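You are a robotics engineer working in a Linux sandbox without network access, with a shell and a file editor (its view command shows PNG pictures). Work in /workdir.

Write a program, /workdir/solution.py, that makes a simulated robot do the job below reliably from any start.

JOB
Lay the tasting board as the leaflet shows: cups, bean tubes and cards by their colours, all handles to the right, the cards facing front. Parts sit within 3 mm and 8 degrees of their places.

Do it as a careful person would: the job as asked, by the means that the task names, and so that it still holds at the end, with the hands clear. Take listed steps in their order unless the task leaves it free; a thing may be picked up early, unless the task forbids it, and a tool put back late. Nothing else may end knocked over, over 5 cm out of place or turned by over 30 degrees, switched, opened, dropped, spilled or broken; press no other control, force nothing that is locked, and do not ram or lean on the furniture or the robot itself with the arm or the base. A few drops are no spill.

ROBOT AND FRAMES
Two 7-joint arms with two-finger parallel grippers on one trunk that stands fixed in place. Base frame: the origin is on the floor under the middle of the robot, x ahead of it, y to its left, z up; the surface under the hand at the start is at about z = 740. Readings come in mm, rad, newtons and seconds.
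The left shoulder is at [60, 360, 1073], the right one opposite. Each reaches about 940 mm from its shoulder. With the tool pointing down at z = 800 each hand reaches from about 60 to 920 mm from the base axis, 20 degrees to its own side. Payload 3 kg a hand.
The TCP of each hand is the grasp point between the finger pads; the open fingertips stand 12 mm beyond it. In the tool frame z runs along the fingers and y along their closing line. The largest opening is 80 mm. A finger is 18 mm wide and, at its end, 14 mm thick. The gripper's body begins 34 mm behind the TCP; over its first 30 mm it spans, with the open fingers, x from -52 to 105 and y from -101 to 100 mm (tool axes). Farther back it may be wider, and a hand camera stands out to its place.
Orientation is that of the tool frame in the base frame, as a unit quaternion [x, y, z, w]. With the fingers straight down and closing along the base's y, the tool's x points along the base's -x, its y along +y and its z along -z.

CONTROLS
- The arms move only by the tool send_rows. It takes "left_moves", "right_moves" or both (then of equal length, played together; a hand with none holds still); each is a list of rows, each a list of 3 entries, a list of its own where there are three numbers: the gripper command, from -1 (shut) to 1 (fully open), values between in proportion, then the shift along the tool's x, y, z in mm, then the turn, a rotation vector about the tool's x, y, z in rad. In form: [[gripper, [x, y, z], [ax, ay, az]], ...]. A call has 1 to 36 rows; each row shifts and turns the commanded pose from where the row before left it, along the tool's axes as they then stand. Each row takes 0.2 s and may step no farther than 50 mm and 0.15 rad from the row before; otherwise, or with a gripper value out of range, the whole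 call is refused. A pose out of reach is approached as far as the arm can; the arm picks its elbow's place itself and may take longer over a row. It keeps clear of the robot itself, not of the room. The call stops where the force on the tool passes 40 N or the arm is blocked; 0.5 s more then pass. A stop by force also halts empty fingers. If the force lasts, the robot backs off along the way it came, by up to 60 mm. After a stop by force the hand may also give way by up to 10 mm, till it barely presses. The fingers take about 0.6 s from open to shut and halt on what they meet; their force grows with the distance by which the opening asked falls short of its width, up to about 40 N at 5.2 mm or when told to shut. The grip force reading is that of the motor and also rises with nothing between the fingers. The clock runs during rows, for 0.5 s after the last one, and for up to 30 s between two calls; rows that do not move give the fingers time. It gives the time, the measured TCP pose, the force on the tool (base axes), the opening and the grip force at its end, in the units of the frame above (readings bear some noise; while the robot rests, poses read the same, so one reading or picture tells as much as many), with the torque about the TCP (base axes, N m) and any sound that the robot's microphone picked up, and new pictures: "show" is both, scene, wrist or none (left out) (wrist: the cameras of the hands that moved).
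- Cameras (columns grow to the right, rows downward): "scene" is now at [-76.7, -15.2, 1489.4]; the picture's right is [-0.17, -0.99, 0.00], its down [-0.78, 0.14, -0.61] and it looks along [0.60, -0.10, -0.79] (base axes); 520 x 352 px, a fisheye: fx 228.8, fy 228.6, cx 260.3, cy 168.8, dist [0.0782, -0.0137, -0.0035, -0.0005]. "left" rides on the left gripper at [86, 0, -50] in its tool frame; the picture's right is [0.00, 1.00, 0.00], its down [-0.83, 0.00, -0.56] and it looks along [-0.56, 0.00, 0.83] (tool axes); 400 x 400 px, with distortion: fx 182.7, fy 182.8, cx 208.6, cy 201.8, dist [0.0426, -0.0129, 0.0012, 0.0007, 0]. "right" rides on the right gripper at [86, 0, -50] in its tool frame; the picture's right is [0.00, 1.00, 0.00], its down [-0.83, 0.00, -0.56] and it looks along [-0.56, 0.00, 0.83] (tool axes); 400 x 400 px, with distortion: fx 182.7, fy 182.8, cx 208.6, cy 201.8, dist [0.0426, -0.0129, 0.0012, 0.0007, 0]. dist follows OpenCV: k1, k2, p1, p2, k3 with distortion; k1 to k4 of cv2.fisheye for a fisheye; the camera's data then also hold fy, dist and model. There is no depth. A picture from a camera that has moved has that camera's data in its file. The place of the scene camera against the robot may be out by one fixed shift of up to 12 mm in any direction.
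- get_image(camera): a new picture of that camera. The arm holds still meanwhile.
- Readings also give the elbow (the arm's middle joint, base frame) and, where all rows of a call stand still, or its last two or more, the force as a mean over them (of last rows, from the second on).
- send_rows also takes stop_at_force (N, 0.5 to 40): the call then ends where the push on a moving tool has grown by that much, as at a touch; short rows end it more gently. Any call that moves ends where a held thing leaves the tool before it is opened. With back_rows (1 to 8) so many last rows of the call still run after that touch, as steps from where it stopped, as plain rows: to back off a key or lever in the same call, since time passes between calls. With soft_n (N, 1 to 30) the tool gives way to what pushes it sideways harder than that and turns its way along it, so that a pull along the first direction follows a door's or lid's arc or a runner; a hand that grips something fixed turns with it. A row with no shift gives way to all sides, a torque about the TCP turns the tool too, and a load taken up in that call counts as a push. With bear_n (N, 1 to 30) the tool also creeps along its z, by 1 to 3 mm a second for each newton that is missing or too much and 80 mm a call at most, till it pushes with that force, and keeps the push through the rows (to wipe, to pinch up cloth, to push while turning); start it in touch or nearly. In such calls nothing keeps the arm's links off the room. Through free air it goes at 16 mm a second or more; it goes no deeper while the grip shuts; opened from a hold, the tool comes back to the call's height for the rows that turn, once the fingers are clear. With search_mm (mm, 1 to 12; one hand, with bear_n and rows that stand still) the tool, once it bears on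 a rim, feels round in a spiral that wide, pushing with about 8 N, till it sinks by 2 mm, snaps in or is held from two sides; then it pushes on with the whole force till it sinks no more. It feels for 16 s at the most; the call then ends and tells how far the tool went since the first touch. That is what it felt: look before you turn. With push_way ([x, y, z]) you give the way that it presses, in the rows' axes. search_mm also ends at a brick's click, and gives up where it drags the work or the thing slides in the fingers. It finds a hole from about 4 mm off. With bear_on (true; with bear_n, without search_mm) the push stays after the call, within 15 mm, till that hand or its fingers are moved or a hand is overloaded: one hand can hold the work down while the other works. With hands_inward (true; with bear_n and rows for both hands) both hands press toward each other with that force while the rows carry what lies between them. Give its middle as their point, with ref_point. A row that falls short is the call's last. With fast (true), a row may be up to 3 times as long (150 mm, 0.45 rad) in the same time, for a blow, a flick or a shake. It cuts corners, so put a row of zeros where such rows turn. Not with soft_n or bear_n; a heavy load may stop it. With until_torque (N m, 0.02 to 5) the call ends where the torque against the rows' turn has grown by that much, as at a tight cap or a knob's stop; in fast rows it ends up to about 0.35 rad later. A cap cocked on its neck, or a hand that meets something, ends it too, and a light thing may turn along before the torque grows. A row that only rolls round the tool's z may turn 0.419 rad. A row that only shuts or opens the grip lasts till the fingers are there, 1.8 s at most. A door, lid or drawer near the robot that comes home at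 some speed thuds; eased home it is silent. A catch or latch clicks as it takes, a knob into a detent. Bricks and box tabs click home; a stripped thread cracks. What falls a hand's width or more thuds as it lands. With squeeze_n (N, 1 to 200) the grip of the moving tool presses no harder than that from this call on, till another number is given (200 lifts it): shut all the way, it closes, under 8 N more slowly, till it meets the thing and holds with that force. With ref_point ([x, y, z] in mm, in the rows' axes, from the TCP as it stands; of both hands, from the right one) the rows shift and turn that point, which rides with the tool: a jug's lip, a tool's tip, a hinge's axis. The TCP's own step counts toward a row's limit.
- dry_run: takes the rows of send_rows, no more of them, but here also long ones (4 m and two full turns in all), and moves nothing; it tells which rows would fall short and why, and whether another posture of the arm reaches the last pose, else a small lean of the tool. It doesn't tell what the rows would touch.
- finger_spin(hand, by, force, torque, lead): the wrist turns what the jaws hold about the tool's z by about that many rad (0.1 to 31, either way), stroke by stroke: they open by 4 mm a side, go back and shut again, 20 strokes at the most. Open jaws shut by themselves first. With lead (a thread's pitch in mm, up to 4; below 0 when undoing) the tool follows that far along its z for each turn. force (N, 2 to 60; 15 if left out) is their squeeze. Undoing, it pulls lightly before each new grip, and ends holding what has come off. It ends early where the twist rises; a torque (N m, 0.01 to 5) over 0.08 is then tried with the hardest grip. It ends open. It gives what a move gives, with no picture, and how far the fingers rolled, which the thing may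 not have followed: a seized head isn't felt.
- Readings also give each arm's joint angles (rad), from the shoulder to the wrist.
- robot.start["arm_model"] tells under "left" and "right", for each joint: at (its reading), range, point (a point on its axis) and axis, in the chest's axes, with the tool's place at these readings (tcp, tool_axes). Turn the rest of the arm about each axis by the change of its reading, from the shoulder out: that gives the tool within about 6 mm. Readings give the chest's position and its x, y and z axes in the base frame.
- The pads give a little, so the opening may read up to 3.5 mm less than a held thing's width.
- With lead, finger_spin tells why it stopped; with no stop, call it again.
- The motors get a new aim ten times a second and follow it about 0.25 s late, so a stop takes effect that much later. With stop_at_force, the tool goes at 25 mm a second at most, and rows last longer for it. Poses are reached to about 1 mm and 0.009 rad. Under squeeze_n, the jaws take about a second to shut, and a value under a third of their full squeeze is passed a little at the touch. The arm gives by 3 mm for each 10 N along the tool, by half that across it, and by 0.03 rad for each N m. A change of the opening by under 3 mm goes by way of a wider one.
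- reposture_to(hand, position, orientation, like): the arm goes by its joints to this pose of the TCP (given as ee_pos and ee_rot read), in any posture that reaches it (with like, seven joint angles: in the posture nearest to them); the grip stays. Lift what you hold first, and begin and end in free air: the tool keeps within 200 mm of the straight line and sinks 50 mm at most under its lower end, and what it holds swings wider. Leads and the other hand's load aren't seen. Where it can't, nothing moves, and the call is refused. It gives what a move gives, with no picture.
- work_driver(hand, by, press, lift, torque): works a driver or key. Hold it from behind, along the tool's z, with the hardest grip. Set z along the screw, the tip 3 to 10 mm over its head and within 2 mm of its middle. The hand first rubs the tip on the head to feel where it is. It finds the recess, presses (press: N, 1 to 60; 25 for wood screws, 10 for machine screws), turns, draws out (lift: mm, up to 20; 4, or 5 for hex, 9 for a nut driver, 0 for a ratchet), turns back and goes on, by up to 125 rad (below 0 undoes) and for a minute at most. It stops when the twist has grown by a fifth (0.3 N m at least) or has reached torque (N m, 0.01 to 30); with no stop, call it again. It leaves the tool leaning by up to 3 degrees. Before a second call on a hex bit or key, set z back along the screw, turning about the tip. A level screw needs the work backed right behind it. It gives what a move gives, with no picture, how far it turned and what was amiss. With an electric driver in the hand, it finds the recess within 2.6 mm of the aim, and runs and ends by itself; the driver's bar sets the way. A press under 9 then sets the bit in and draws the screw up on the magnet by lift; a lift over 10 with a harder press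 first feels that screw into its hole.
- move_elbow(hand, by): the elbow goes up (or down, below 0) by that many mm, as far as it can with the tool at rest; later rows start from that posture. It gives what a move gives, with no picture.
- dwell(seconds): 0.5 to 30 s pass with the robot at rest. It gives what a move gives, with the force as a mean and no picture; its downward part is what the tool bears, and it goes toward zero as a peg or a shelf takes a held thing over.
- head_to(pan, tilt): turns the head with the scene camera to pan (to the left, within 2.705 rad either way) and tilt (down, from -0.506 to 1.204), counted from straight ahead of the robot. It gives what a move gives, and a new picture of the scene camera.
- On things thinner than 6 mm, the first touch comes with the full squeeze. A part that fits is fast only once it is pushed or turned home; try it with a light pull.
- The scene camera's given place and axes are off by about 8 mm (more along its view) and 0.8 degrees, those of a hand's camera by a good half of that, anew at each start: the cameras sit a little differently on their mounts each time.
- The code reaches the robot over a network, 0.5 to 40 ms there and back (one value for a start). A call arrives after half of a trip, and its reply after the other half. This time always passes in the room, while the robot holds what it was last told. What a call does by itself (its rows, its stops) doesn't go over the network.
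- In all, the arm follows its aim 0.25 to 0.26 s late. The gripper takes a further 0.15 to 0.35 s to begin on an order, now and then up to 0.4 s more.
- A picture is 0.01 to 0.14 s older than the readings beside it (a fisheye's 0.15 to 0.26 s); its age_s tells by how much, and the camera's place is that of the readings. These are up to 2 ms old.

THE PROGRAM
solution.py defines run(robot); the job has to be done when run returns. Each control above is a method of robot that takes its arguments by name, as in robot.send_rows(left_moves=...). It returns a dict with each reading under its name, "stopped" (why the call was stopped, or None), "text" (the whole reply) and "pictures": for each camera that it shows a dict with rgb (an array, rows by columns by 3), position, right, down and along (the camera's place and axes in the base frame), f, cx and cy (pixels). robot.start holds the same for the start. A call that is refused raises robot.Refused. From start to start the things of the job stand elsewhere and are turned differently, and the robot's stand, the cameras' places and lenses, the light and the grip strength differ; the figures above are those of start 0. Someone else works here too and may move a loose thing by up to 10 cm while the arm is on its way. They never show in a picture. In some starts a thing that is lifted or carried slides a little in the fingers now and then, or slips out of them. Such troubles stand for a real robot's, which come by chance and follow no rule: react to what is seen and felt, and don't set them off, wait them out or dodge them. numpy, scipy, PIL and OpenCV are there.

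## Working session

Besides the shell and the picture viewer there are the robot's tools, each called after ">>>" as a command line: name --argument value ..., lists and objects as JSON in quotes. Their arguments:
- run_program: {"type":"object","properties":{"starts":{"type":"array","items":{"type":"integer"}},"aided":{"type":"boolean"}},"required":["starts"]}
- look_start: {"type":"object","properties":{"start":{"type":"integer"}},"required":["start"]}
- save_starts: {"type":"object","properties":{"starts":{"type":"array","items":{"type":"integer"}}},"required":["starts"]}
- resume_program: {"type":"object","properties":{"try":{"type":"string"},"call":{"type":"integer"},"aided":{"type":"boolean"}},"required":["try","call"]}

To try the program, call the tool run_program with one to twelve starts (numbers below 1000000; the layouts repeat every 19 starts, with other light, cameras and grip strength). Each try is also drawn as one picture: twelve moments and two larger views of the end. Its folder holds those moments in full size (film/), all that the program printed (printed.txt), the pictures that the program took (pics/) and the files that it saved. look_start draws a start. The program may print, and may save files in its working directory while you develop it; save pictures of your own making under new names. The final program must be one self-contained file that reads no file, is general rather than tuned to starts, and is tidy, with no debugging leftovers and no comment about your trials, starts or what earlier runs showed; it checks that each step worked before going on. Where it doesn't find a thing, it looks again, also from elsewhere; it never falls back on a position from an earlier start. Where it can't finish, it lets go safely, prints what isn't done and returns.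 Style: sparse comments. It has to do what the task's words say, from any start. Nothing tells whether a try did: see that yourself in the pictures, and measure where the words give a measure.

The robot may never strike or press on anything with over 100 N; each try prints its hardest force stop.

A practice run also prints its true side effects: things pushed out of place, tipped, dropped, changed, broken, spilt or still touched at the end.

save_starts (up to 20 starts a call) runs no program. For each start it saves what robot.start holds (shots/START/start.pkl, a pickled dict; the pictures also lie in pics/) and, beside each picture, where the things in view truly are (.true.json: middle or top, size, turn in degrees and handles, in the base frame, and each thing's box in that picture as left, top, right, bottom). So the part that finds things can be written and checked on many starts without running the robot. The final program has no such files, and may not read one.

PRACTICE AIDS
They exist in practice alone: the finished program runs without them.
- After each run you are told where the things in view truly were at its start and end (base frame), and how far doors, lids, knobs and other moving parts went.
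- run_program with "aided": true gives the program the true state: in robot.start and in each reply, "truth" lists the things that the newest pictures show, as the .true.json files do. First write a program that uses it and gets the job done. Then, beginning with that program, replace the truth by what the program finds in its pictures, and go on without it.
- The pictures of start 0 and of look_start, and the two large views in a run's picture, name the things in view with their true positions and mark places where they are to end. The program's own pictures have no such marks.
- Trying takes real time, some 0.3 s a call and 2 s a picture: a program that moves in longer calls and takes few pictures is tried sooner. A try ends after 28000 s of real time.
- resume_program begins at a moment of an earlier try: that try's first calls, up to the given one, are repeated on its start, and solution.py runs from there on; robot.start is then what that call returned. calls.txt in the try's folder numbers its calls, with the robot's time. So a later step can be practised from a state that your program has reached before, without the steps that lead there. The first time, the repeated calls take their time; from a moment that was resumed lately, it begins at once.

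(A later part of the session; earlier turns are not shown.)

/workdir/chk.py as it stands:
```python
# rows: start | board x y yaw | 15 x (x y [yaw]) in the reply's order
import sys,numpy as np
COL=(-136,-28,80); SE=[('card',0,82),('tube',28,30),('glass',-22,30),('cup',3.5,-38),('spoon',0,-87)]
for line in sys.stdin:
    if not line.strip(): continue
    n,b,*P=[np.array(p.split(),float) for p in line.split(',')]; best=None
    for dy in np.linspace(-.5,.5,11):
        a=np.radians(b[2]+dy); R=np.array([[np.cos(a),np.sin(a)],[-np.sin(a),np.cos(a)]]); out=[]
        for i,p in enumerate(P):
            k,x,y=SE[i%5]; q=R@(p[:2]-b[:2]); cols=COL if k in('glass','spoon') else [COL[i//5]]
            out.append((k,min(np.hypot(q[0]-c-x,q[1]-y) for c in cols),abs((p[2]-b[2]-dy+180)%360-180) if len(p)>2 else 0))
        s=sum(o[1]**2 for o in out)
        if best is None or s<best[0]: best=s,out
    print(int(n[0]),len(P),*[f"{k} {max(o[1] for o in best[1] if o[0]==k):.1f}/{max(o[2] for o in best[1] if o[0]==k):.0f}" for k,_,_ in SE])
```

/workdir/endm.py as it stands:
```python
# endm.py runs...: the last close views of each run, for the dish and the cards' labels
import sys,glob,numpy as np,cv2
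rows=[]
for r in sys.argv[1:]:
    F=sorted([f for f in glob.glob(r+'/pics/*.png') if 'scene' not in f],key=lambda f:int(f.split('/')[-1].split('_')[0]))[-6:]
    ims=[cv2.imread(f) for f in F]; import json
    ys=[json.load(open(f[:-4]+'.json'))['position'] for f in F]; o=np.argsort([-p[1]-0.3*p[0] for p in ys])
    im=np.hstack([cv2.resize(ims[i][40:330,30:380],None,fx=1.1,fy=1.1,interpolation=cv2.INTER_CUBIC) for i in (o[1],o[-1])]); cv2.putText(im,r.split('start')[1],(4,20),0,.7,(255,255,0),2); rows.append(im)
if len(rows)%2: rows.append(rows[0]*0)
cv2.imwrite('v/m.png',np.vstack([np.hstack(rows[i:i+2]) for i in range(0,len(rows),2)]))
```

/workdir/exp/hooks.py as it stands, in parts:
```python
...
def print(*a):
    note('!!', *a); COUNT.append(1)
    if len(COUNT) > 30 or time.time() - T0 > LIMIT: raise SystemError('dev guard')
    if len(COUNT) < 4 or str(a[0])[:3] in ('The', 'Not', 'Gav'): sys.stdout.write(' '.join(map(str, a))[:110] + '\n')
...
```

View /workdir/v/m.png

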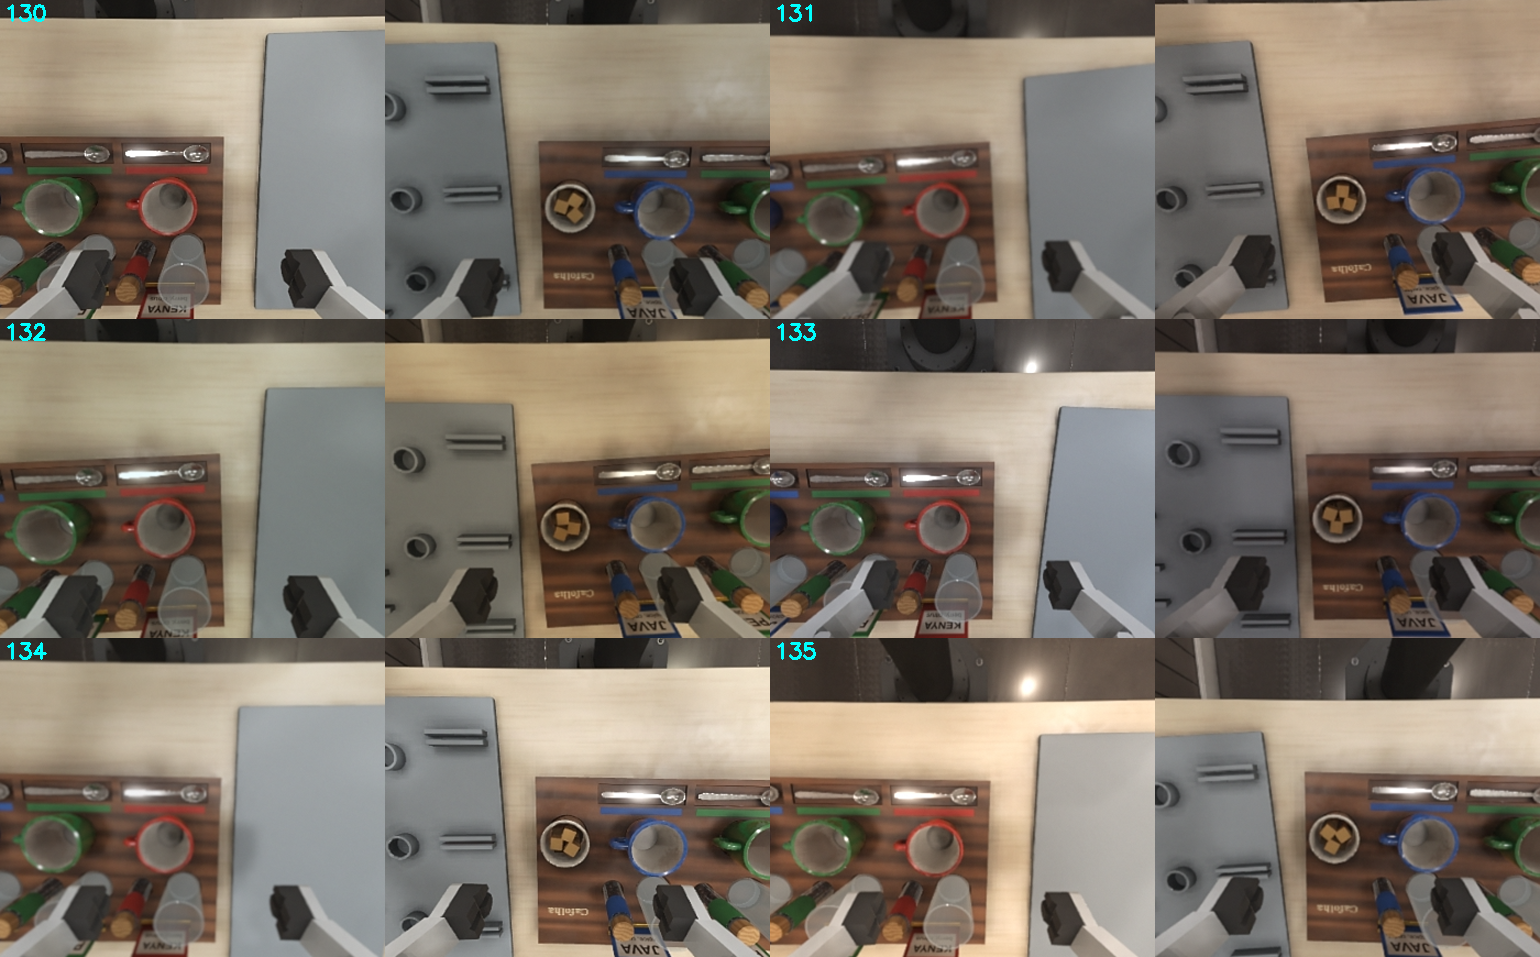

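View /workdir/runs/053_start132/film.png

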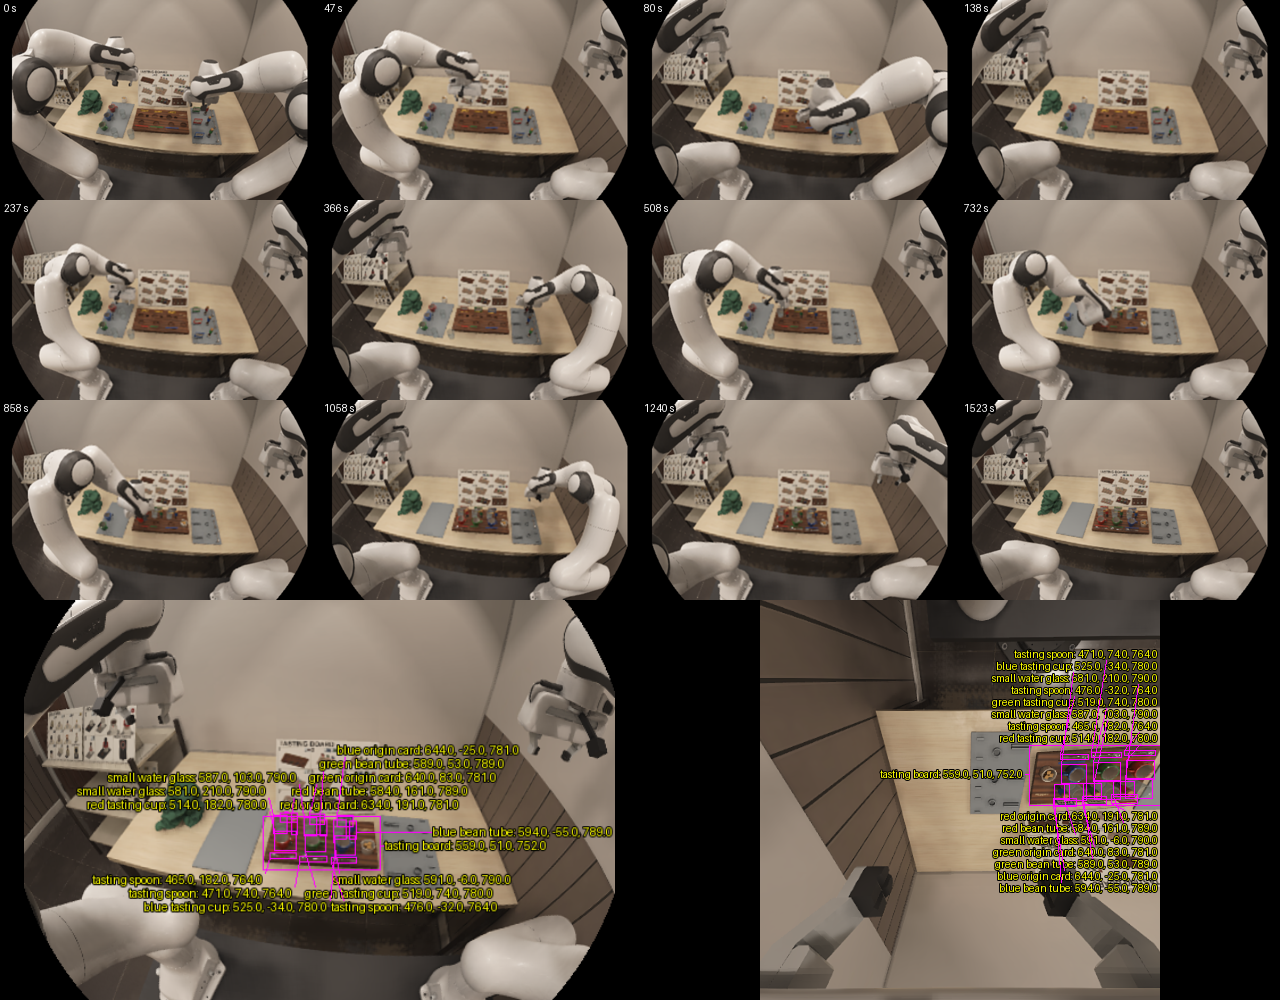

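```bash
cd /workdir && md5sum solution.py && grep -n "left the tool" runs/053_start132/calls.txt | cut -c1-220; head -3 runs/053_start132/calls.txt | cut -c1-200; cat tf.sh; ./tf.sh runs/053_start132 | tail -40; grep -n "may not be where\|holds nothing\|does not go down" -B6 solution.py | head -120
```

```text
b5c9c5d79b73b3405115ac9d3de1bb5a  solution.py
1 6.0 s send_rows
2 7.7 s send_rows
3 9.4 s send_rows
#!/bin/bash
# compact trace
grep -E "^(!!|== |REVIEWED \[\(|TOPP|real|  search)" $1/trace.txt | grep -vE "ELBOW|hand holds nothing$|^!! dropped" | sed -E 's/ origin| tasting//g; s/\.0([], )])/\1/g; s/ shun.*//; s/contact //; s/may not be where it should be/?/' | cut -c1-${2:-130} | uniq
1680-        view, spread = arm.look(), (3, 3, 0, 0, 0, spin_spread(part.kind, part.pose, 2))
1681-        if is_edge_on(part, part.pose, view):
1682-            return
1683-        seen, match = fit(part, part.pose, [view], spread, hidden=self.scene.hidden(part.kind, part.pose), prior=0.02)
1684-        distance, angle = deviation(part.kind, seen, part.pose)
1685-        if match < needed or match > FAIR_MATCH and (distance > tolerance or angle > 2.5 * tolerance):
1686:            raise Trouble(f"the {part} may not be where it should be")
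--
1688-
1689-    # ------------------------------------------------------------ carrying one part
1690-
1691-    def check_grip(self, arm, grasp):
1692-        if not max(grasp.width - 9, 0.4 * grasp.width) < arm.width() < grasp.width + 5:
1693-            arm.load.pose, arm.load = arm.pose() @ arm.held, None
1694:            raise EmptyHand(f"the {arm.name} hand holds nothing")
--
1723-
1724-    def follow_seat(self, view, goal):
1725-        """The goal on the board as this picture shows it."""
1726-        board, share = fit_board([view], self.scene.board, reaches=(3, 2))
1727-        seen = board @ inv(self.scene.board) @ goal
1728-        if share < 0.2 or gap(seen, goal) > 3:
1729:            raise SeatMissed(f"the board may not be where the {view.arm.name} hand expects it")
--
1754-                    arm.follow([shift(z=0.8) @ arm.aim])
1755-                    arm.settle(tool, 0.3)
1756-                return goal
1757-            arm.move(shift(z=12) @ arm.aim, step=8)
1758-            if why == OUT_OF_REACH:
1759-                raise Trouble(f"the {arm.name} arm does not reach down with the {part}")
1760:        raise SeatMissed(f"the {part} does not go down")grep: runs/053_start132/trace.txt: No such file or directory
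```

>>> run_program --starts '[136,137,138,139,146,148]'

```text
start 136: the program ran to its end; ended at 936 s after 616 calls; force stops 0; side effects: none; picture: runs/054_start136/film.png
truly, at the start (base frame, mm): tasting board middle [591.0, 111.0, 752.0], turned -92.0 degrees; red origin card middle [576.0, -171.0, 779.0], turned -87.0 degrees; red bean tube middle [690.0, -243.0, 791.0], turned -87.0 degrees; small water glass middle [429.0, 253.0, 776.0], turned 164.0 degrees; red tasting cup middle [661.0, 494.0, 774.0], turned -69.0 degrees; tasting spoon middle [471.0, -315.0, 759.0], turned 3.0 degrees; green origin card middle [695.0, -164.0, 779.0], turned -87.0 degrees; green bean tube middle [480.0, -256.0, 791.0], turned -87.0 degrees; small water glass middle [695.0, 376.0, 784.0], turned 64.0 degrees; green tasting cup middle [472.0, 489.0, 774.0], turned -104.0 degrees; tasting spoon middle [589.0, -308.0, 759.0], turned 3.0 degrees; blue origin card middle [456.0, -178.0, 779.0], turned -87.0 degrees; blue bean tube middle [585.0, -249.0, 791.0], turned -87.0 degrees; small water glass middle [438.0, 382.0, 784.0], turned 109.0 degrees; blue tasting cup middle [572.0, 492.0, 774.0], turned -54.0 degrees; tasting spoon middle [707.0, -301.0, 759.0], turned 3.0 degrees
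truly, at the end (base frame, mm): tasting board middle [591.0, 111.0, 752.0], turned -92.0 degrees; red origin card middle [679.0, 244.0, 781.0], turned -92.0 degrees; red bean tube middle [627.0, 217.0, 789.0], turned -59.0 degrees; small water glass middle [623.0, 159.0, 790.0], turned 161.0 degrees; red tasting cup middle [560.0, 245.0, 780.0], turned -93.0 degrees; tasting spoon middle [506.0, 143.0, 764.0], turned -92.0 degrees; green origin card middle [672.0, 134.0, 781.0], turned -92.0 degrees; green bean tube middle [622.0, 109.0, 789.0], turned -59.0 degrees; small water glass middle [629.0, 268.0, 790.0], turned 47.0 degrees; green tasting cup middle [554.0, 138.0, 780.0], turned -93.0 degrees; tasting spoon middle [511.0, 251.0, 764.0], turned -92.0 degrees; blue origin card middle [670.0, 27.0, 781.0], turned -93.0 degrees; blue bean tube middle [617.0, 2.0, 789.0], turned -59.0 degrees; small water glass middle [619.0, 52.0, 790.0], turned 77.0 degrees; blue tasting cup middle [550.0, 30.0, 780.0], turned -92.0 degrees; tasting spoon middle [502.0, 35.0, 764.0], turned -93.0 degrees
the green card may not be where it should be
The board is laid.

start 137: the program ran to its end; ended at 970 s after 658 calls; force stops 0; side effects: none; picture: runs/054_start137/film.png
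truly, at the start (base frame, mm): tasting board middle [458.0, -84.0, 752.0], turned -90.0 degrees; red origin card middle [445.0, -347.0, 779.0], turned -88.0 degrees; red bean tube middle [557.0, -423.0, 791.0], turned -88.0 degrees; small water glass middle [499.0, 202.0, 784.0], turned 148.0 degrees; red tasting cup middle [510.0, 294.0, 774.0], turned -70.0 degrees; tasting spoon middle [335.0, -488.0, 759.0], turned 2.0 degrees; green origin card middle [565.0, -343.0, 779.0], turned -88.0 degrees; green bean tube middle [347.0, -428.0, 791.0], turned -88.0 degrees; small water glass middle [297.0, 100.0, 776.0], turned -108.0 degrees; green tasting cup middle [332.0, 278.0, 774.0], turned -94.0 degrees; tasting spoon middle [453.0, -484.0, 759.0], turned 2.0 degrees; blue origin card middle [325.0, -350.0, 779.0], turned -88.0 degrees; blue bean tube middle [452.0, -425.0, 791.0], turned -88.0 degrees; small water glass middle [292.0, -92.0, 776.0], turned 84.0 degrees; blue tasting cup middle [420.0, 295.0, 774.0], turned -55.0 degrees; tasting spoon middle [571.0, -481.0, 759.0], turned 2.0 degrees
truly, at the end (base frame, mm): tasting board middle [458.0, -84.0, 752.0], turned -90.0 degrees; red origin card middle [539.0, 53.0, 781.0], turned -90.0 degrees; red bean tube middle [487.0, 26.0, 789.0], turned -44.0 degrees; small water glass middle [488.0, 74.0, 790.0], turned 133.0 degrees; red tasting cup middle [419.0, 49.0, 780.0], turned -90.0 degrees; tasting spoon middle [370.0, 52.0, 764.0], turned -89.0 degrees; green origin card middle [539.0, -55.0, 781.0], turned -90.0 degrees; green bean tube middle [488.0, -83.0, 789.0], turned -43.0 degrees; small water glass middle [489.0, -141.0, 790.0], turned -152.0 degrees; green tasting cup middle [420.0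, -58.0, 780.0], turned -90.0 degrees; tasting spoon middle [371.0, -57.0, 764.0], turned -90.0 degrees; blue origin card middle [540.0, -163.0, 781.0], turned -90.0 degrees; blue bean tube middle [488.0, -192.0, 789.0], turned -58.0 degrees; small water glass middle [488.0, -33.0, 790.0], turned 70.0 degrees; blue tasting cup middle [420.0, -166.0, 780.0], turned -90.0 degrees; tasting spoon middle [370.0, -165.0, 764.0], turned -89.0 degrees
The board is laid.

start 138: the program ran to its end; ended at 949 s after 636 calls; force stops 0; side effects: none; picture: runs/054_start138/film.png
truly, at the start (base frame, mm): tasting board middle [529.0, 24.0, 752.0], turned -91.0 degrees; red origin card middle [543.0, -246.0, 779.0], turned -92.0 degrees; red bean tube middle [669.0, -345.0, 791.0], turned -151.0 degrees; small water glass middle [743.0, 366.0, 776.0], turned -45.0 degrees; red tasting cup middle [591.0, 410.0, 774.0], turned -102.0 degrees; tasting spoon middle [425.0, -380.0, 759.0], turned -2.0 degrees; green origin card middle [663.0, -250.0, 779.0], turned -92.0 degrees; green bean tube middle [440.0, -321.0, 791.0], turned -92.0 degrees; small water glass middle [467.0, 312.0, 784.0], turned -176.0 degrees; green tasting cup middle [395.0, 410.0, 774.0], turned -104.0 degrees; tasting spoon middle [543.0, -384.0, 759.0], turned -2.0 degrees; blue origin card middle [423.0, -242.0, 779.0], turned -92.0 degrees; blue bean tube middle [545.0, -325.0, 791.0], turned -92.0 degrees; small water glass middle [574.0, 308.0, 784.0], turned 38.0 degrees; blue tasting cup middle [495.0, 412.0, 774.0], turned -54.0 degrees; tasting spoon middle [661.0, -388.0, 759.0], turned -2.0 degrees
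truly, at the end (base frame, mm): tasting board middle [529.0, 24.0, 752.0], turned -91.0 degrees; red origin card middle [612.0, 159.0, 781.0], turned -91.0 degrees; red bean tube middle [559.0, 131.0, 789.0], turned -107.0 degrees; small water glass middle [558.0, -35.0, 790.0], turned -92.0 degrees; red tasting cup middle [492.0, 157.0, 780.0], turned -91.0 degrees; tasting spoon middle [445.0, 160.0, 764.0], turned -90.0 degrees; green origin card middle [611.0, 51.0, 781.0], turned -91.0 degrees; green bean tube middle [559.0, 24.0, 789.0], turned -63.0 degrees; small water glass middle [560.0, 72.0, 790.0], turned 153.0 degrees; green tasting cup middle [491.0, 49.0, 780.0], turned -90.0 degrees; tasting spoon middle [443.0, 53.0, 764.0], turned -91.0 degrees; blue origin card middle [610.0, -57.0, 781.0], turned -90.0 degrees; blue bean tube middle [558.0, -85.0, 789.0], turned -62.0 degrees; small water glass middle [561.0, 181.0, 790.0], turned 23.0 degrees; blue tasting cup middle [491.0, -59.0, 780.0], turned -90.0 degrees; tasting spoon middle [442.0, -54.0, 764.0], turned -91.0 degrees
the green cup may not be where it should be
The board is laid.

start 139: the program ran to its end; ended at 972 s after 632 calls; force stops 0; side effects: none; picture: runs/054_start139/film.png
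truly, at the start (base frame, mm): tasting board middle [660.0, -37.0, 752.0], turned -86.0 degrees; red origin card middle [636.0, -315.0, 779.0], turned -91.0 degrees; red bean tube middle [744.0, -396.0, 791.0], turned -91.0 degrees; small water glass middle [488.0, 139.0, 761.0], turned -13.0 degrees; red tasting cup middle [697.0, 359.0, 774.0], turned -70.0 degrees; tasting spoon middle [520.0, -451.0, 759.0], turned -1.0 degrees; green origin card middle [755.0, -318.0, 779.0], turned -91.0 degrees; green bean tube middle [534.0, -392.0, 791.0], turned -91.0 degrees; small water glass middle [491.0, 52.0, 776.0], turned -150.0 degrees; green tasting cup middle [502.0, 348.0, 774.0], turned -83.0 degrees; tasting spoon middle [638.0, -453.0, 759.0], turned -1.0 degrees; blue origin card middle [516.0, -313.0, 779.0], turned -91.0 degrees; blue bean tube middle [639.0, -394.0, 791.0], turned -91.0 degrees; small water glass middle [674.0, 257.0, 784.0], turned -90.0 degrees; blue tasting cup middle [607.0, 360.0, 774.0], turned -55.0 degrees; tasting spoon middle [756.0, -456.0, 759.0], turned -1.0 degrees
truly, at the end (base frame, mm): tasting board middle [660.0, -38.0, 752.0], turned -86.0 degrees; red origin card middle [733.0, 104.0, 781.0], turned -86.0 degrees; red bean tube middle [683.0, 72.0, 789.0], turned -57.0 degrees; small water glass middle [693.0, -94.0, 790.0], turned -44.0 degrees; red tasting cup middle [613.0, 93.0, 780.0], turned -86.0 degrees; tasting spoon middle [565.0, 93.0, 764.0], turned -86.0 degrees; green origin card middle [740.0, -5.0, 781.0], turned -87.0 degrees; green bean tube middle [690.0, -36.0, 789.0], turned -57.0 degrees; small water glass middle [686.0, 14.0, 790.0], turned -146.0 degrees; green tasting cup middle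 [620.0, -15.0, 780.0], turned -86.0 degrees; tasting spoon middle [572.0, -15.0, 764.0], turned -86.0 degrees; blue origin card middle [746.0, -112.0, 781.0], turned -86.0 degrees; blue bean tube middle [696.0, -143.0, 789.0], turned -72.0 degrees; small water glass middle [680.0, 122.0, 790.0], turned -101.0 degrees; blue tasting cup middle [627.0, -123.0, 780.0], turned -86.0 degrees; tasting spoon middle [578.0, -123.0, 764.0], turned -86.0 degrees
The board is laid.

start 146: the program ran to its end; ended at 1044 s after 683 calls; force stops 0; side effects: none; picture: runs/054_start146/film.png
truly, at the start (base frame, mm): tasting board middle [530.0, 118.0, 752.0], turned 98.0 degrees; red origin card middle [475.0, -164.0, 779.0], turned -93.0 degrees; red bean tube middle [581.0, -248.0, 791.0], turned -93.0 degrees; small water glass middle [334.0, 236.0, 776.0], turned -109.0 degrees; red tasting cup middle [560.0, 494.0, 774.0], turned -70.0 degrees; tasting spoon middle [356.0, -297.0, 759.0], turned -3.0 degrees; green origin card middle [595.0, -170.0, 779.0], turned -93.0 degrees; green bean tube middle [371.0, -239.0, 791.0], turned -93.0 degrees; small water glass middle [719.0, 493.0, 776.0], turned -139.0 degrees; green tasting cup middle [371.0, 493.0, 774.0], turned -105.0 degrees; tasting spoon middle [473.0, -302.0, 759.0], turned -3.0 degrees; blue origin card middle [355.0, -159.0, 779.0], turned -93.0 degrees; blue bean tube middle [476.0, -243.0, 791.0], turned -93.0 degrees; small water glass middle [343.0, 76.0, 776.0], turned 118.0 degrees; blue tasting cup middle [470.0, 495.0, 774.0], turned -55.0 degrees; tasting spoon middle [591.0, -308.0, 759.0], turned -3.0 degrees
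truly, at the end (base frame, mm): tasting board middle [530.0, 118.0, 752.0], turned 98.0 degrees; red origin card middle [467.0, -27.0, 781.0], turned 97.0 degrees; red bean tube middle [515.0, 8.0, 789.0], turned -69.0 degrees; small water glass middle [506.0, 65.0, 790.0], turned -116.0 degrees; red tasting cup middle [585.0, -9.0, 780.0], turned 98.0 degrees; tasting spoon middle [606.0, 209.0, 764.0], turned 98.0 degrees; green origin card middle [452.0, 79.0, 781.0], turned 98.0 degrees; green bean tube middle [501.0, 114.0, 789.0], turned -70.0 degrees; small water glass middle [492.0, 172.0, 790.0], turned -176.0 degrees; green tasting cup middle [571.0, 98.0, 780.0], turned 97.0 degrees; tasting spoon middle [620.0, 100.0, 764.0], turned 98.0 degrees; blue origin card middle [438.0, 186.0, 781.0], turned 98.0 degrees; blue bean tube middle [485.0, 221.0, 789.0], turned -55.0 degrees; small water glass middle [522.0, -42.0, 790.0], turned 126.0 degrees; blue tasting cup middle [557.0, 205.0, 780.0], turned 98.0 degrees; tasting spoon middle [634.0, -6.0, 764.0], turned 98.0 degrees
the spoon may not be where it should be
The board is laid.

start 148: the program ran to its end; ended at 1182 s after 734 calls; force stops 0; side effects: none; picture: runs/054_start148/film.png
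truly, at the start (base frame, mm): tasting board middle [623.0, -90.0, 752.0], turned 99.0 degrees; red origin card middle [609.0, -363.0, 779.0], turned -90.0 degrees; red bean tube middle [719.0, -441.0, 791.0], turned -90.0 degrees; small water glass middle [435.0, 179.0, 784.0], turned 59.0 degrees; red tasting cup middle [665.0, 309.0, 774.0], turned -73.0 degrees; tasting spoon middle [496.0, -501.0, 759.0], turned 0.0 degrees; green origin card middle [729.0, -362.0, 779.0], turned -90.0 degrees; green bean tube middle [509.0, -442.0, 791.0], turned -90.0 degrees; small water glass middle [555.0, 212.0, 784.0], turned -93.0 degrees; green tasting cup middle [476.0, 317.0, 774.0], turned -108.0 degrees; tasting spoon middle [614.0, -501.0, 759.0], turned 0.0 degrees; blue origin card middle [489.0, -363.0, 779.0], turned -90.0 degrees; blue bean tube middle [614.0, -442.0, 791.0], turned -90.0 degrees; small water glass middle [637.0, 208.0, 784.0], turned -93.0 degrees; blue tasting cup middle [575.0, 314.0, 774.0], turned -58.0 degrees; tasting spoon middle [732.0, -500.0, 759.0], turned 0.0 degrees
truly, at the end (base frame, mm): tasting board middle [623.0, -90.0, 752.0], turned 99.0 degrees; red origin card middle [564.0, -237.0, 781.0], turned 99.0 degrees; red bean tube middle [610.0, -201.0, 789.0], turned -66.0 degrees; small water glass middle [584.0, -36.0, 790.0], turned 39.0 degrees; red tasting cup middle [682.0, -215.0, 780.0], turned 99.0 degrees; tasting spoon middle [696.0, 2.0, 764.0], turned 100.0 degrees; green origin card middle [547.0, -130.0, 781.0], turned 99.0 degrees; green bean tube middle [594.0, -94.0, 789.0], turned -51.0 degrees; small water glass middle [601.0, -143.0, 790.0], turned -128.0 degrees; green tasting cup middle [664.0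, -109.0, 780.0], turned 99.0 degrees; tasting spoon middle [713.0, -104.0, 764.0], turned 100.0 degrees; blue origin card middle [529.0, -24.0, 781.0], turned 99.0 degrees; blue bean tube middle [576.0, 12.0, 789.0], turned -51.0 degrees; small water glass middle [618.0, -250.0, 790.0], turned -99.0 degrees; blue tasting cup middle [647.0, -2.0, 780.0], turned 99.0 degrees; tasting spoon middle [731.0, -211.0, 764.0], turned 99.0 degrees
The board is laid.
```

```bash
cd /workdir && export OMP_NUM_THREADS=1 && python chk.py <<'E'
136,591 111 -92,679 244 -92,627 217,623 159,560 245 -93,506 143 -92,672 134 -92,622 109,629 268,554 138 -93,511 251 -92,670 27 -93,617 2,619 52,550 30 -92,502 35 -93
137,458 -84 -90,539 53 -90,487 26,488 74,419 49 -90,370 52 -89,539 -55 -90,488 -83,489 -141,420 -58 -90,371 -57 -90,540 -163 -90,488 -192,488 -33,420 -166 -90,370 -165 -89
138,529 24 -91,612 159 -91,559 131,558 -35,492 157 -91,445 160 -90,611 51 -91,559 24,560 72,491 49 -90,443 53 -91,610 -57 -90,558 -85,561 181,491 -59 -90,442 -54 -91
139,660 -38 -86,733 104 -86,683 72,693 -94,613 93 -86,565 93 -86,740 -5 -87,690 -36,686 14,620 -15 -86,572 -15 -86,746 -112 -86,696 -143,680 122,627 -123 -86,578 -123 -86
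146,530 118 98,467 -27 97,515 8,506 65,585 -9 98,606 209 98,452 79 98,501 114,492 172,571 98 97,620 100 98,438 186 98,485 221,522 -42,557 205 98,634 -6 98
148,623 -90 99,564 -237 99,610 -201,584 -36,682 -215 99,696 2 100,547 -130 99,594 -94,601 -143,664 -109 99,713 -104 100,529 -24 99,576 12,618 -250,647 -2 99,731 -211 99
E
python endm.py runs/054_start1*; md5sum solution.py; ls runs/053_start132 runs/053_start132/pics | head -20; ls runs/053_start132/pics/*.png | wc -l
```

```text
136 15 card 2.6/0 tube 1.4/0 glass 1.2/0 cup 1.2/0 spoon 1.4/0
137 15 card 1.0/0 tube 1.9/0 glass 1.1/0 cup 1.8/0 spoon 1.5/1
138 15 card 0.4/1 tube 1.3/0 glass 1.7/0 cup 0.9/1 spoon 1.8/1
139 15 card 1.2/1 tube 1.2/0 glass 0.8/0 cup 1.4/0 spoon 0.8/0
146 15 card 0.7/1 tube 1.1/0 glass 1.0/0 cup 0.9/1 spoon 1.8/0
148 15 card 0.8/0 tube 1.0/0 glass 1.5/0 cup 0.9/0 spoon 0.8/1
b5c9c5d79b73b3405115ac9d3de1bb5a  solution.py
runs/053_start132:
calls.txt
film
film.png
pics
printed.txt
solution.py

runs/053_start132/pics:
000_left.json
000_left.png
000_right.json
000_right.png
000_scene.json
000_scene.png
015_left.json
015_left.png
018_left.json
018_left.png
022_left.json
210
```

View /workdir/v/m.png

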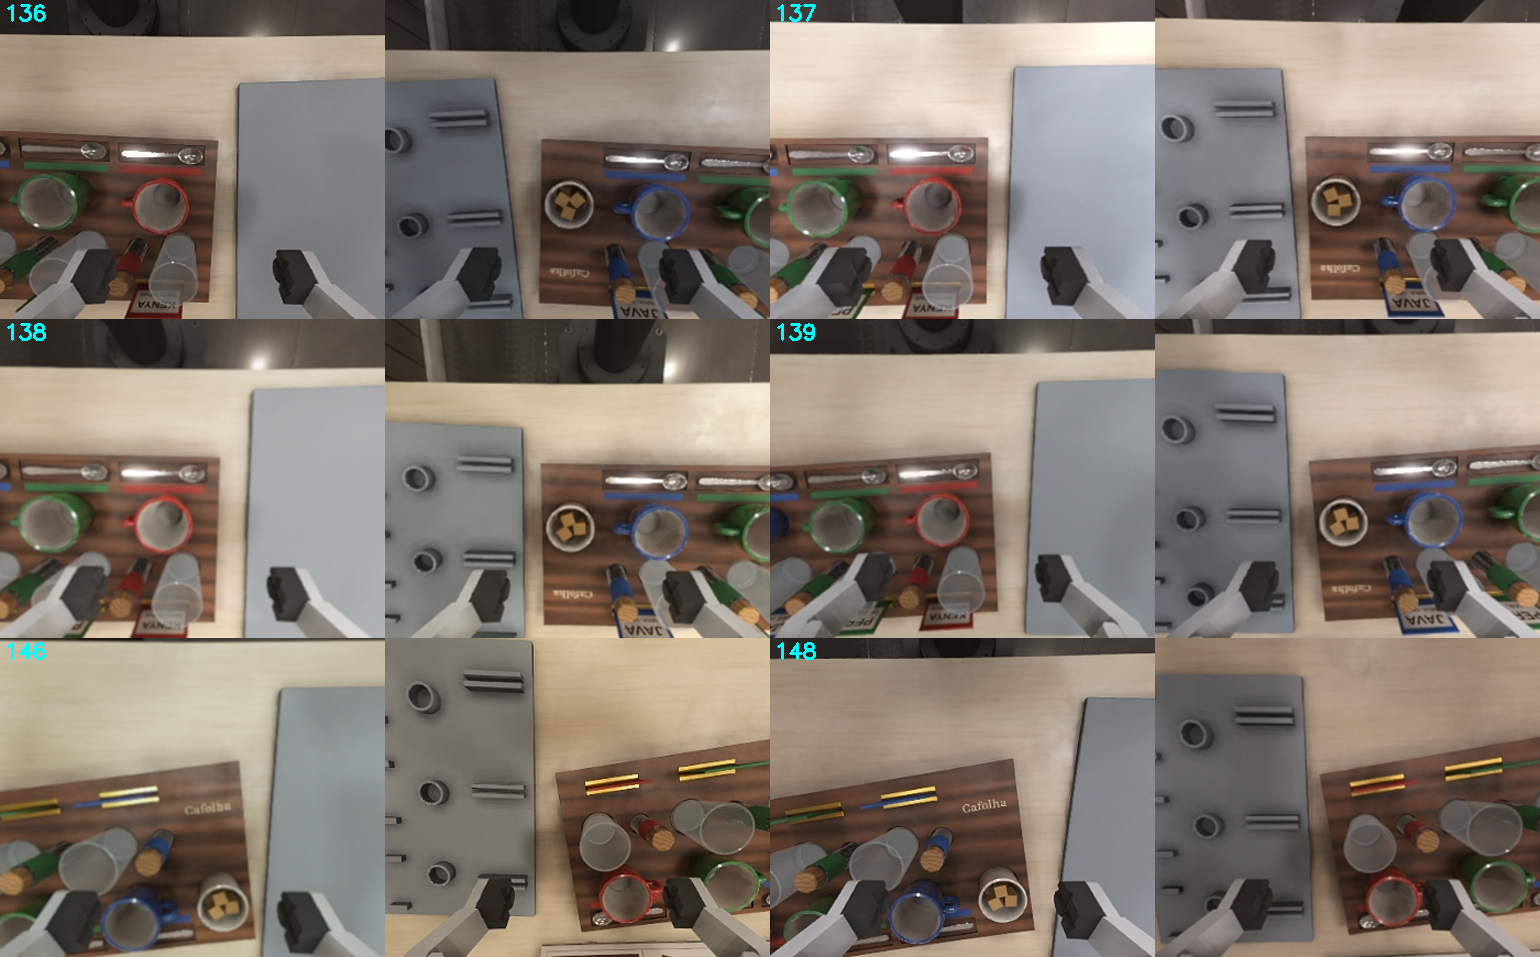

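```bash
cd /workdir && python - <<'E'
import glob,cv2,numpy as np
F=sorted([f for f in glob.glob('runs/053_start132/pics/*.png') if 'scene' not in f],key=lambda f:int(f.split('/')[-1].split('_')[0]))
F=[f for f in F if int(f.split('/')[-1].split('_')[0])>600]
print(len(F))
F=F[::max(1,round(len(F)/48))][:56]
ims=[]
for f in F:
    im=cv2.resize(cv2.imread(f),(220,220),interpolation=cv2.INTER_AREA); cv2.putText(im,f.split('/')[-1][:-4],(3,14),0,.5,(255,255,0),1); ims.append(im)
while len(ims)%8: ims.append(ims[0]*0)
cv2.imwrite('v/n.png',np.vstack([np.hstack(ims[i:i+8]) for i in range(0,len(ims),8)]))
E
sed -n 1760,1960p solution.py
```

```text
94
        raise SeatMissed(f"the {part} does not go down")

    def let_go(self, arm, opening):
        arm.load = None
        arm.set_fingers(opening)
        arm.move(shift(z=25) @ arm.aim, step=8)
        arm.move(shift(z=45) @ arm.aim, step=25)
        arm.set_fingers(FULL_OPENING)

    def carry(self, part, plan):
        arm, origin = plan.arm, part.pose
        try:
            self.take(part, plan)
            goal = self.put(plan, plan.goal)
            part.pose, part.trust = goal @ inv(plan.goal) @ plan.rest, 1.0
            if lean(inv(goal) @ part.pose) > 45:
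                return self.topple(part, plan)
            self.let_go(arm, plan.put_opening)
            self.sight(arm, part, FAIR_MATCH, SEATED[part.kind][0])
        except Trouble:
            self.back_off(plan, origin)
            self.review(part.centre())
            part.trust = 1.6 * part.trust if part.pose is not None and gap(part.pose, origin) < 2.5 else 1.0
            raise

    def topple(self, part, plan):
        """Lets a spoon that stands on its tip swivel in a light grip until it falls face up."""
        arm = plan.arm
        try:
            arm.follow(list(part.pose @ shift(*SWIVEL.T) @ inv(part.pose) @ arm.aim), squeeze_n=8)
            self.let_go(arm, plan.put_opening)
        finally:
            arm.follow([arm.aim], squeeze_n=200)
        self.review(part.centre())

    def slide(self, part, goal):
        """Draws a flat part that cannot be gripped along under the shut fingertips."""
        arm, tool = self.planner.press(part, goal)
        self.travel(arm, shift(z=70) @ tool)
        arm.set_fingers(0)
        try:
            arm.move(shift(z=14) @ tool, step=20)
            arm.settle(tool)
            arm.feel_down(tool[2, 3] - 4, step=2)
            if abs(arm.pose()[2, 3] - tool[2, 3]) < 5:
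                end = goal @ inv(part.pose) @ arm.pose()
                end[2, 3] = arm.aim[2, 3]
                arm.follow(paced(arm.unwound(arm.aim, end), max(gap(goal, part.pose) / 15, 1)), bear_n=4)
                arm.settle(end, 0.4, bear_n=4)
                part.pose = goal
            else:
                self.planner.blocked.append(tool)
        finally:
            self.let_go(arm, 0)
        self.review(part.centre())

    def back_off(self, plan, origin):
        """Frees the hand after a failed step; a part that it still holds goes back where it came from."""
        arm, part = plan.arm, plan.arm.load
        try:
            if part is not None:
                self.check_grip(arm, plan.grasp)
                self.planner.shunned[arm].append(plan.goal @ plan.grasp.tool)
                self.put(plan, origin)
        except Trouble as why:
            print(why)
            if arm.load is not None:
                arm.feel_down(arm.pose()[2, 3] + self.scene.table - lowest(part.kind, arm.pose() @ arm.held) - 5)
        if arm.load is not None:
            part.pose = arm.pose() @ arm.held
        if arm.opening < FULL_OPENING:
            self.let_go(arm, max(arm.opening, plan.put_opening))

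    # ------------------------------------------------------------ laying the board

    def is_seated(self, part, column, limits=None):
        error = deviation(part.kind, part.pose, self.scene.seat(part.kind, column))
        return all(np.less(error, limits or SEATED[part.kind]))

    def candidates(self, place):
        """The parts that may go to this place, nearest first; one that is already near it is the only one."""
        seat = self.scene.seat(place.kind, place.column)
        others = [other for other in self.places if other is not place]
        free = [part for part in self.scene.known() if place.takes(part) and not any(
            other.takes(part) and self.is_seated(part, other.column, (15, 180)) for other in others)]
        free.sort(key=lambda part: gap(part.pose, seat))
        return free[:1] if free and gap(free[0].pose, seat) < 60 else free

    def feasible(self, part, propose):
        """The first proposed plan that the arm can follow, or None."""
        for _ in range(8):
            plan = propose(part)
            if plan is None:
                break
            take, put = part.pose @ plan.grasp.tool, plan.goal @ plan.grasp.tool
            way = shift(z=70) @ take, take, shift(z=40) @ take, shift(z=40) @ put, put, shift(z=70) @ put
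            self.make_room(plan.arm)
            if plan.arm.can_reach(*way):
                return plan
            self.planner.shunned[plan.arm].append(put if plan.arm.can_reach(*way[:3]) else take)
        return None

    def choose(self, parts, seat):
        """The first of the parts that can go straight to the seat, else the first that can get there at all."""
        for with_halts, part in itertools.product((False, True)[len(parts) == 1:], parts):
            plan = self.feasible(part, partial(self.planner.plan, seat=seat, with_halts=with_halts))
            if plan is not None and (with_halts or plan.cost < 9):
                return part, plan
        return parts[0], None

    def dig_out(self, part):
        """Sets aside the parts that keep the hand from this one, and then the part itself."""
        self.scene.holders.clear()
        for _ in range(5):
            other = (self.planner.blockers(part) + [part])[0]
            plan = self.feasible(other, partial(self.planner.aside, clear_of=part.pose))
            if plan is None:
                self.scene.doubt(part)
                self.review(part.centre())
                raise Trouble(f"no way was found to move the {other}")
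            try:
                self.carry(other, plan)
            except Trouble as why:
                print(why)
            if part.pose is None or other is part and gap(part.pose, plan.goal) < 60:
                return

    def advance(self, place):
        """Takes one step towards filling the place."""
        scene, seat = self.scene, self.scene.seat(place.kind, place.column)
        parts = self.candidates(place)
        if not parts:
            place.searches += 1
            if place.searches <= len(SEARCHES):
                offset, yaw, least = SEARCHES[place.searches - 1]
                self.take_stock(self.look_over_board(scene.board) + self.look_over_table(offset, yaw), scene.open, least)
            return
        part = parts[0]
        for other in scene.known(without=part):
            if collide(Part(part.kind, pose=seat), other):
                return self.dig_out(other)
        is_in_groove = self.is_seated(part, place.column, (7, 9)) and part.points()[:, 2].max() < seat[2, 3] + 7.5
        if part.kind == "spoon" and is_in_groove and self.planner.press(part, seat):
            return self.slide(part, seat)
        part, plan = self.choose(parts, seat)
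        if plan is None:
            place.tries += 3
            goal = self.planner.open_ground(part)
            return self.dig_out(part) if goal is None else self.slide(part, goal)
        self.carry(part, plan)
        if part.kind == "card" and place.tries > 1:
            self.review(part.centre())      # one that fell on its face may now be upside down

    def unfinished(self, limits=None):
        return [place for place in self.places if not any(
            place.takes(part) and self.is_seated(part, place.column, limits) for part in self.scene.known())]

    def next_place(self):
        """A card that leans in its slot is barely in place, so it is set again before the next step begins."""
        places = self.unfinished()
        if not any(place.tries for place in self.places if place.kind != "card"):
            places += [place for place in self.unfinished(UPRIGHT) if 0 < place.tries < 12]
        return min(filter(Place.has_hope, places), key=Place.rank, default=None)

    def work(self):
        for arm in self.arms:
            self.travel(arm, arm.home)
        self.survey()
        for _ in range(3):
            for place in self.places:
                place.tries = place.searches = 0
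            self.scene.missed.clear()
            while place := self.next_place():
                place.tries += 1
                try:
                    self.advance(place)
                except Trouble as why:
                    print(why)
                    if isinstance(why, SeatMissed):
                        self.inspect()
            self.inspect()
            if not self.unfinished():
                break

    def finish(self):
        for arm in self.arms:
            try:
                self.travel(arm, arm.home)
            except Trouble as why:
                print(why)
        left = [f"{place.kind} of the {place.column} column" for place in self.unfinished((3, 8))]
        print("Not done: " + ", ".join(left) if left else "The board is laid.")


def run(robot):
    job = Job(robot)
    try:
        job.work()
    except (Trouble, robot.Refused) as why:
        print("Gave up:", why)
    job.finish()
```

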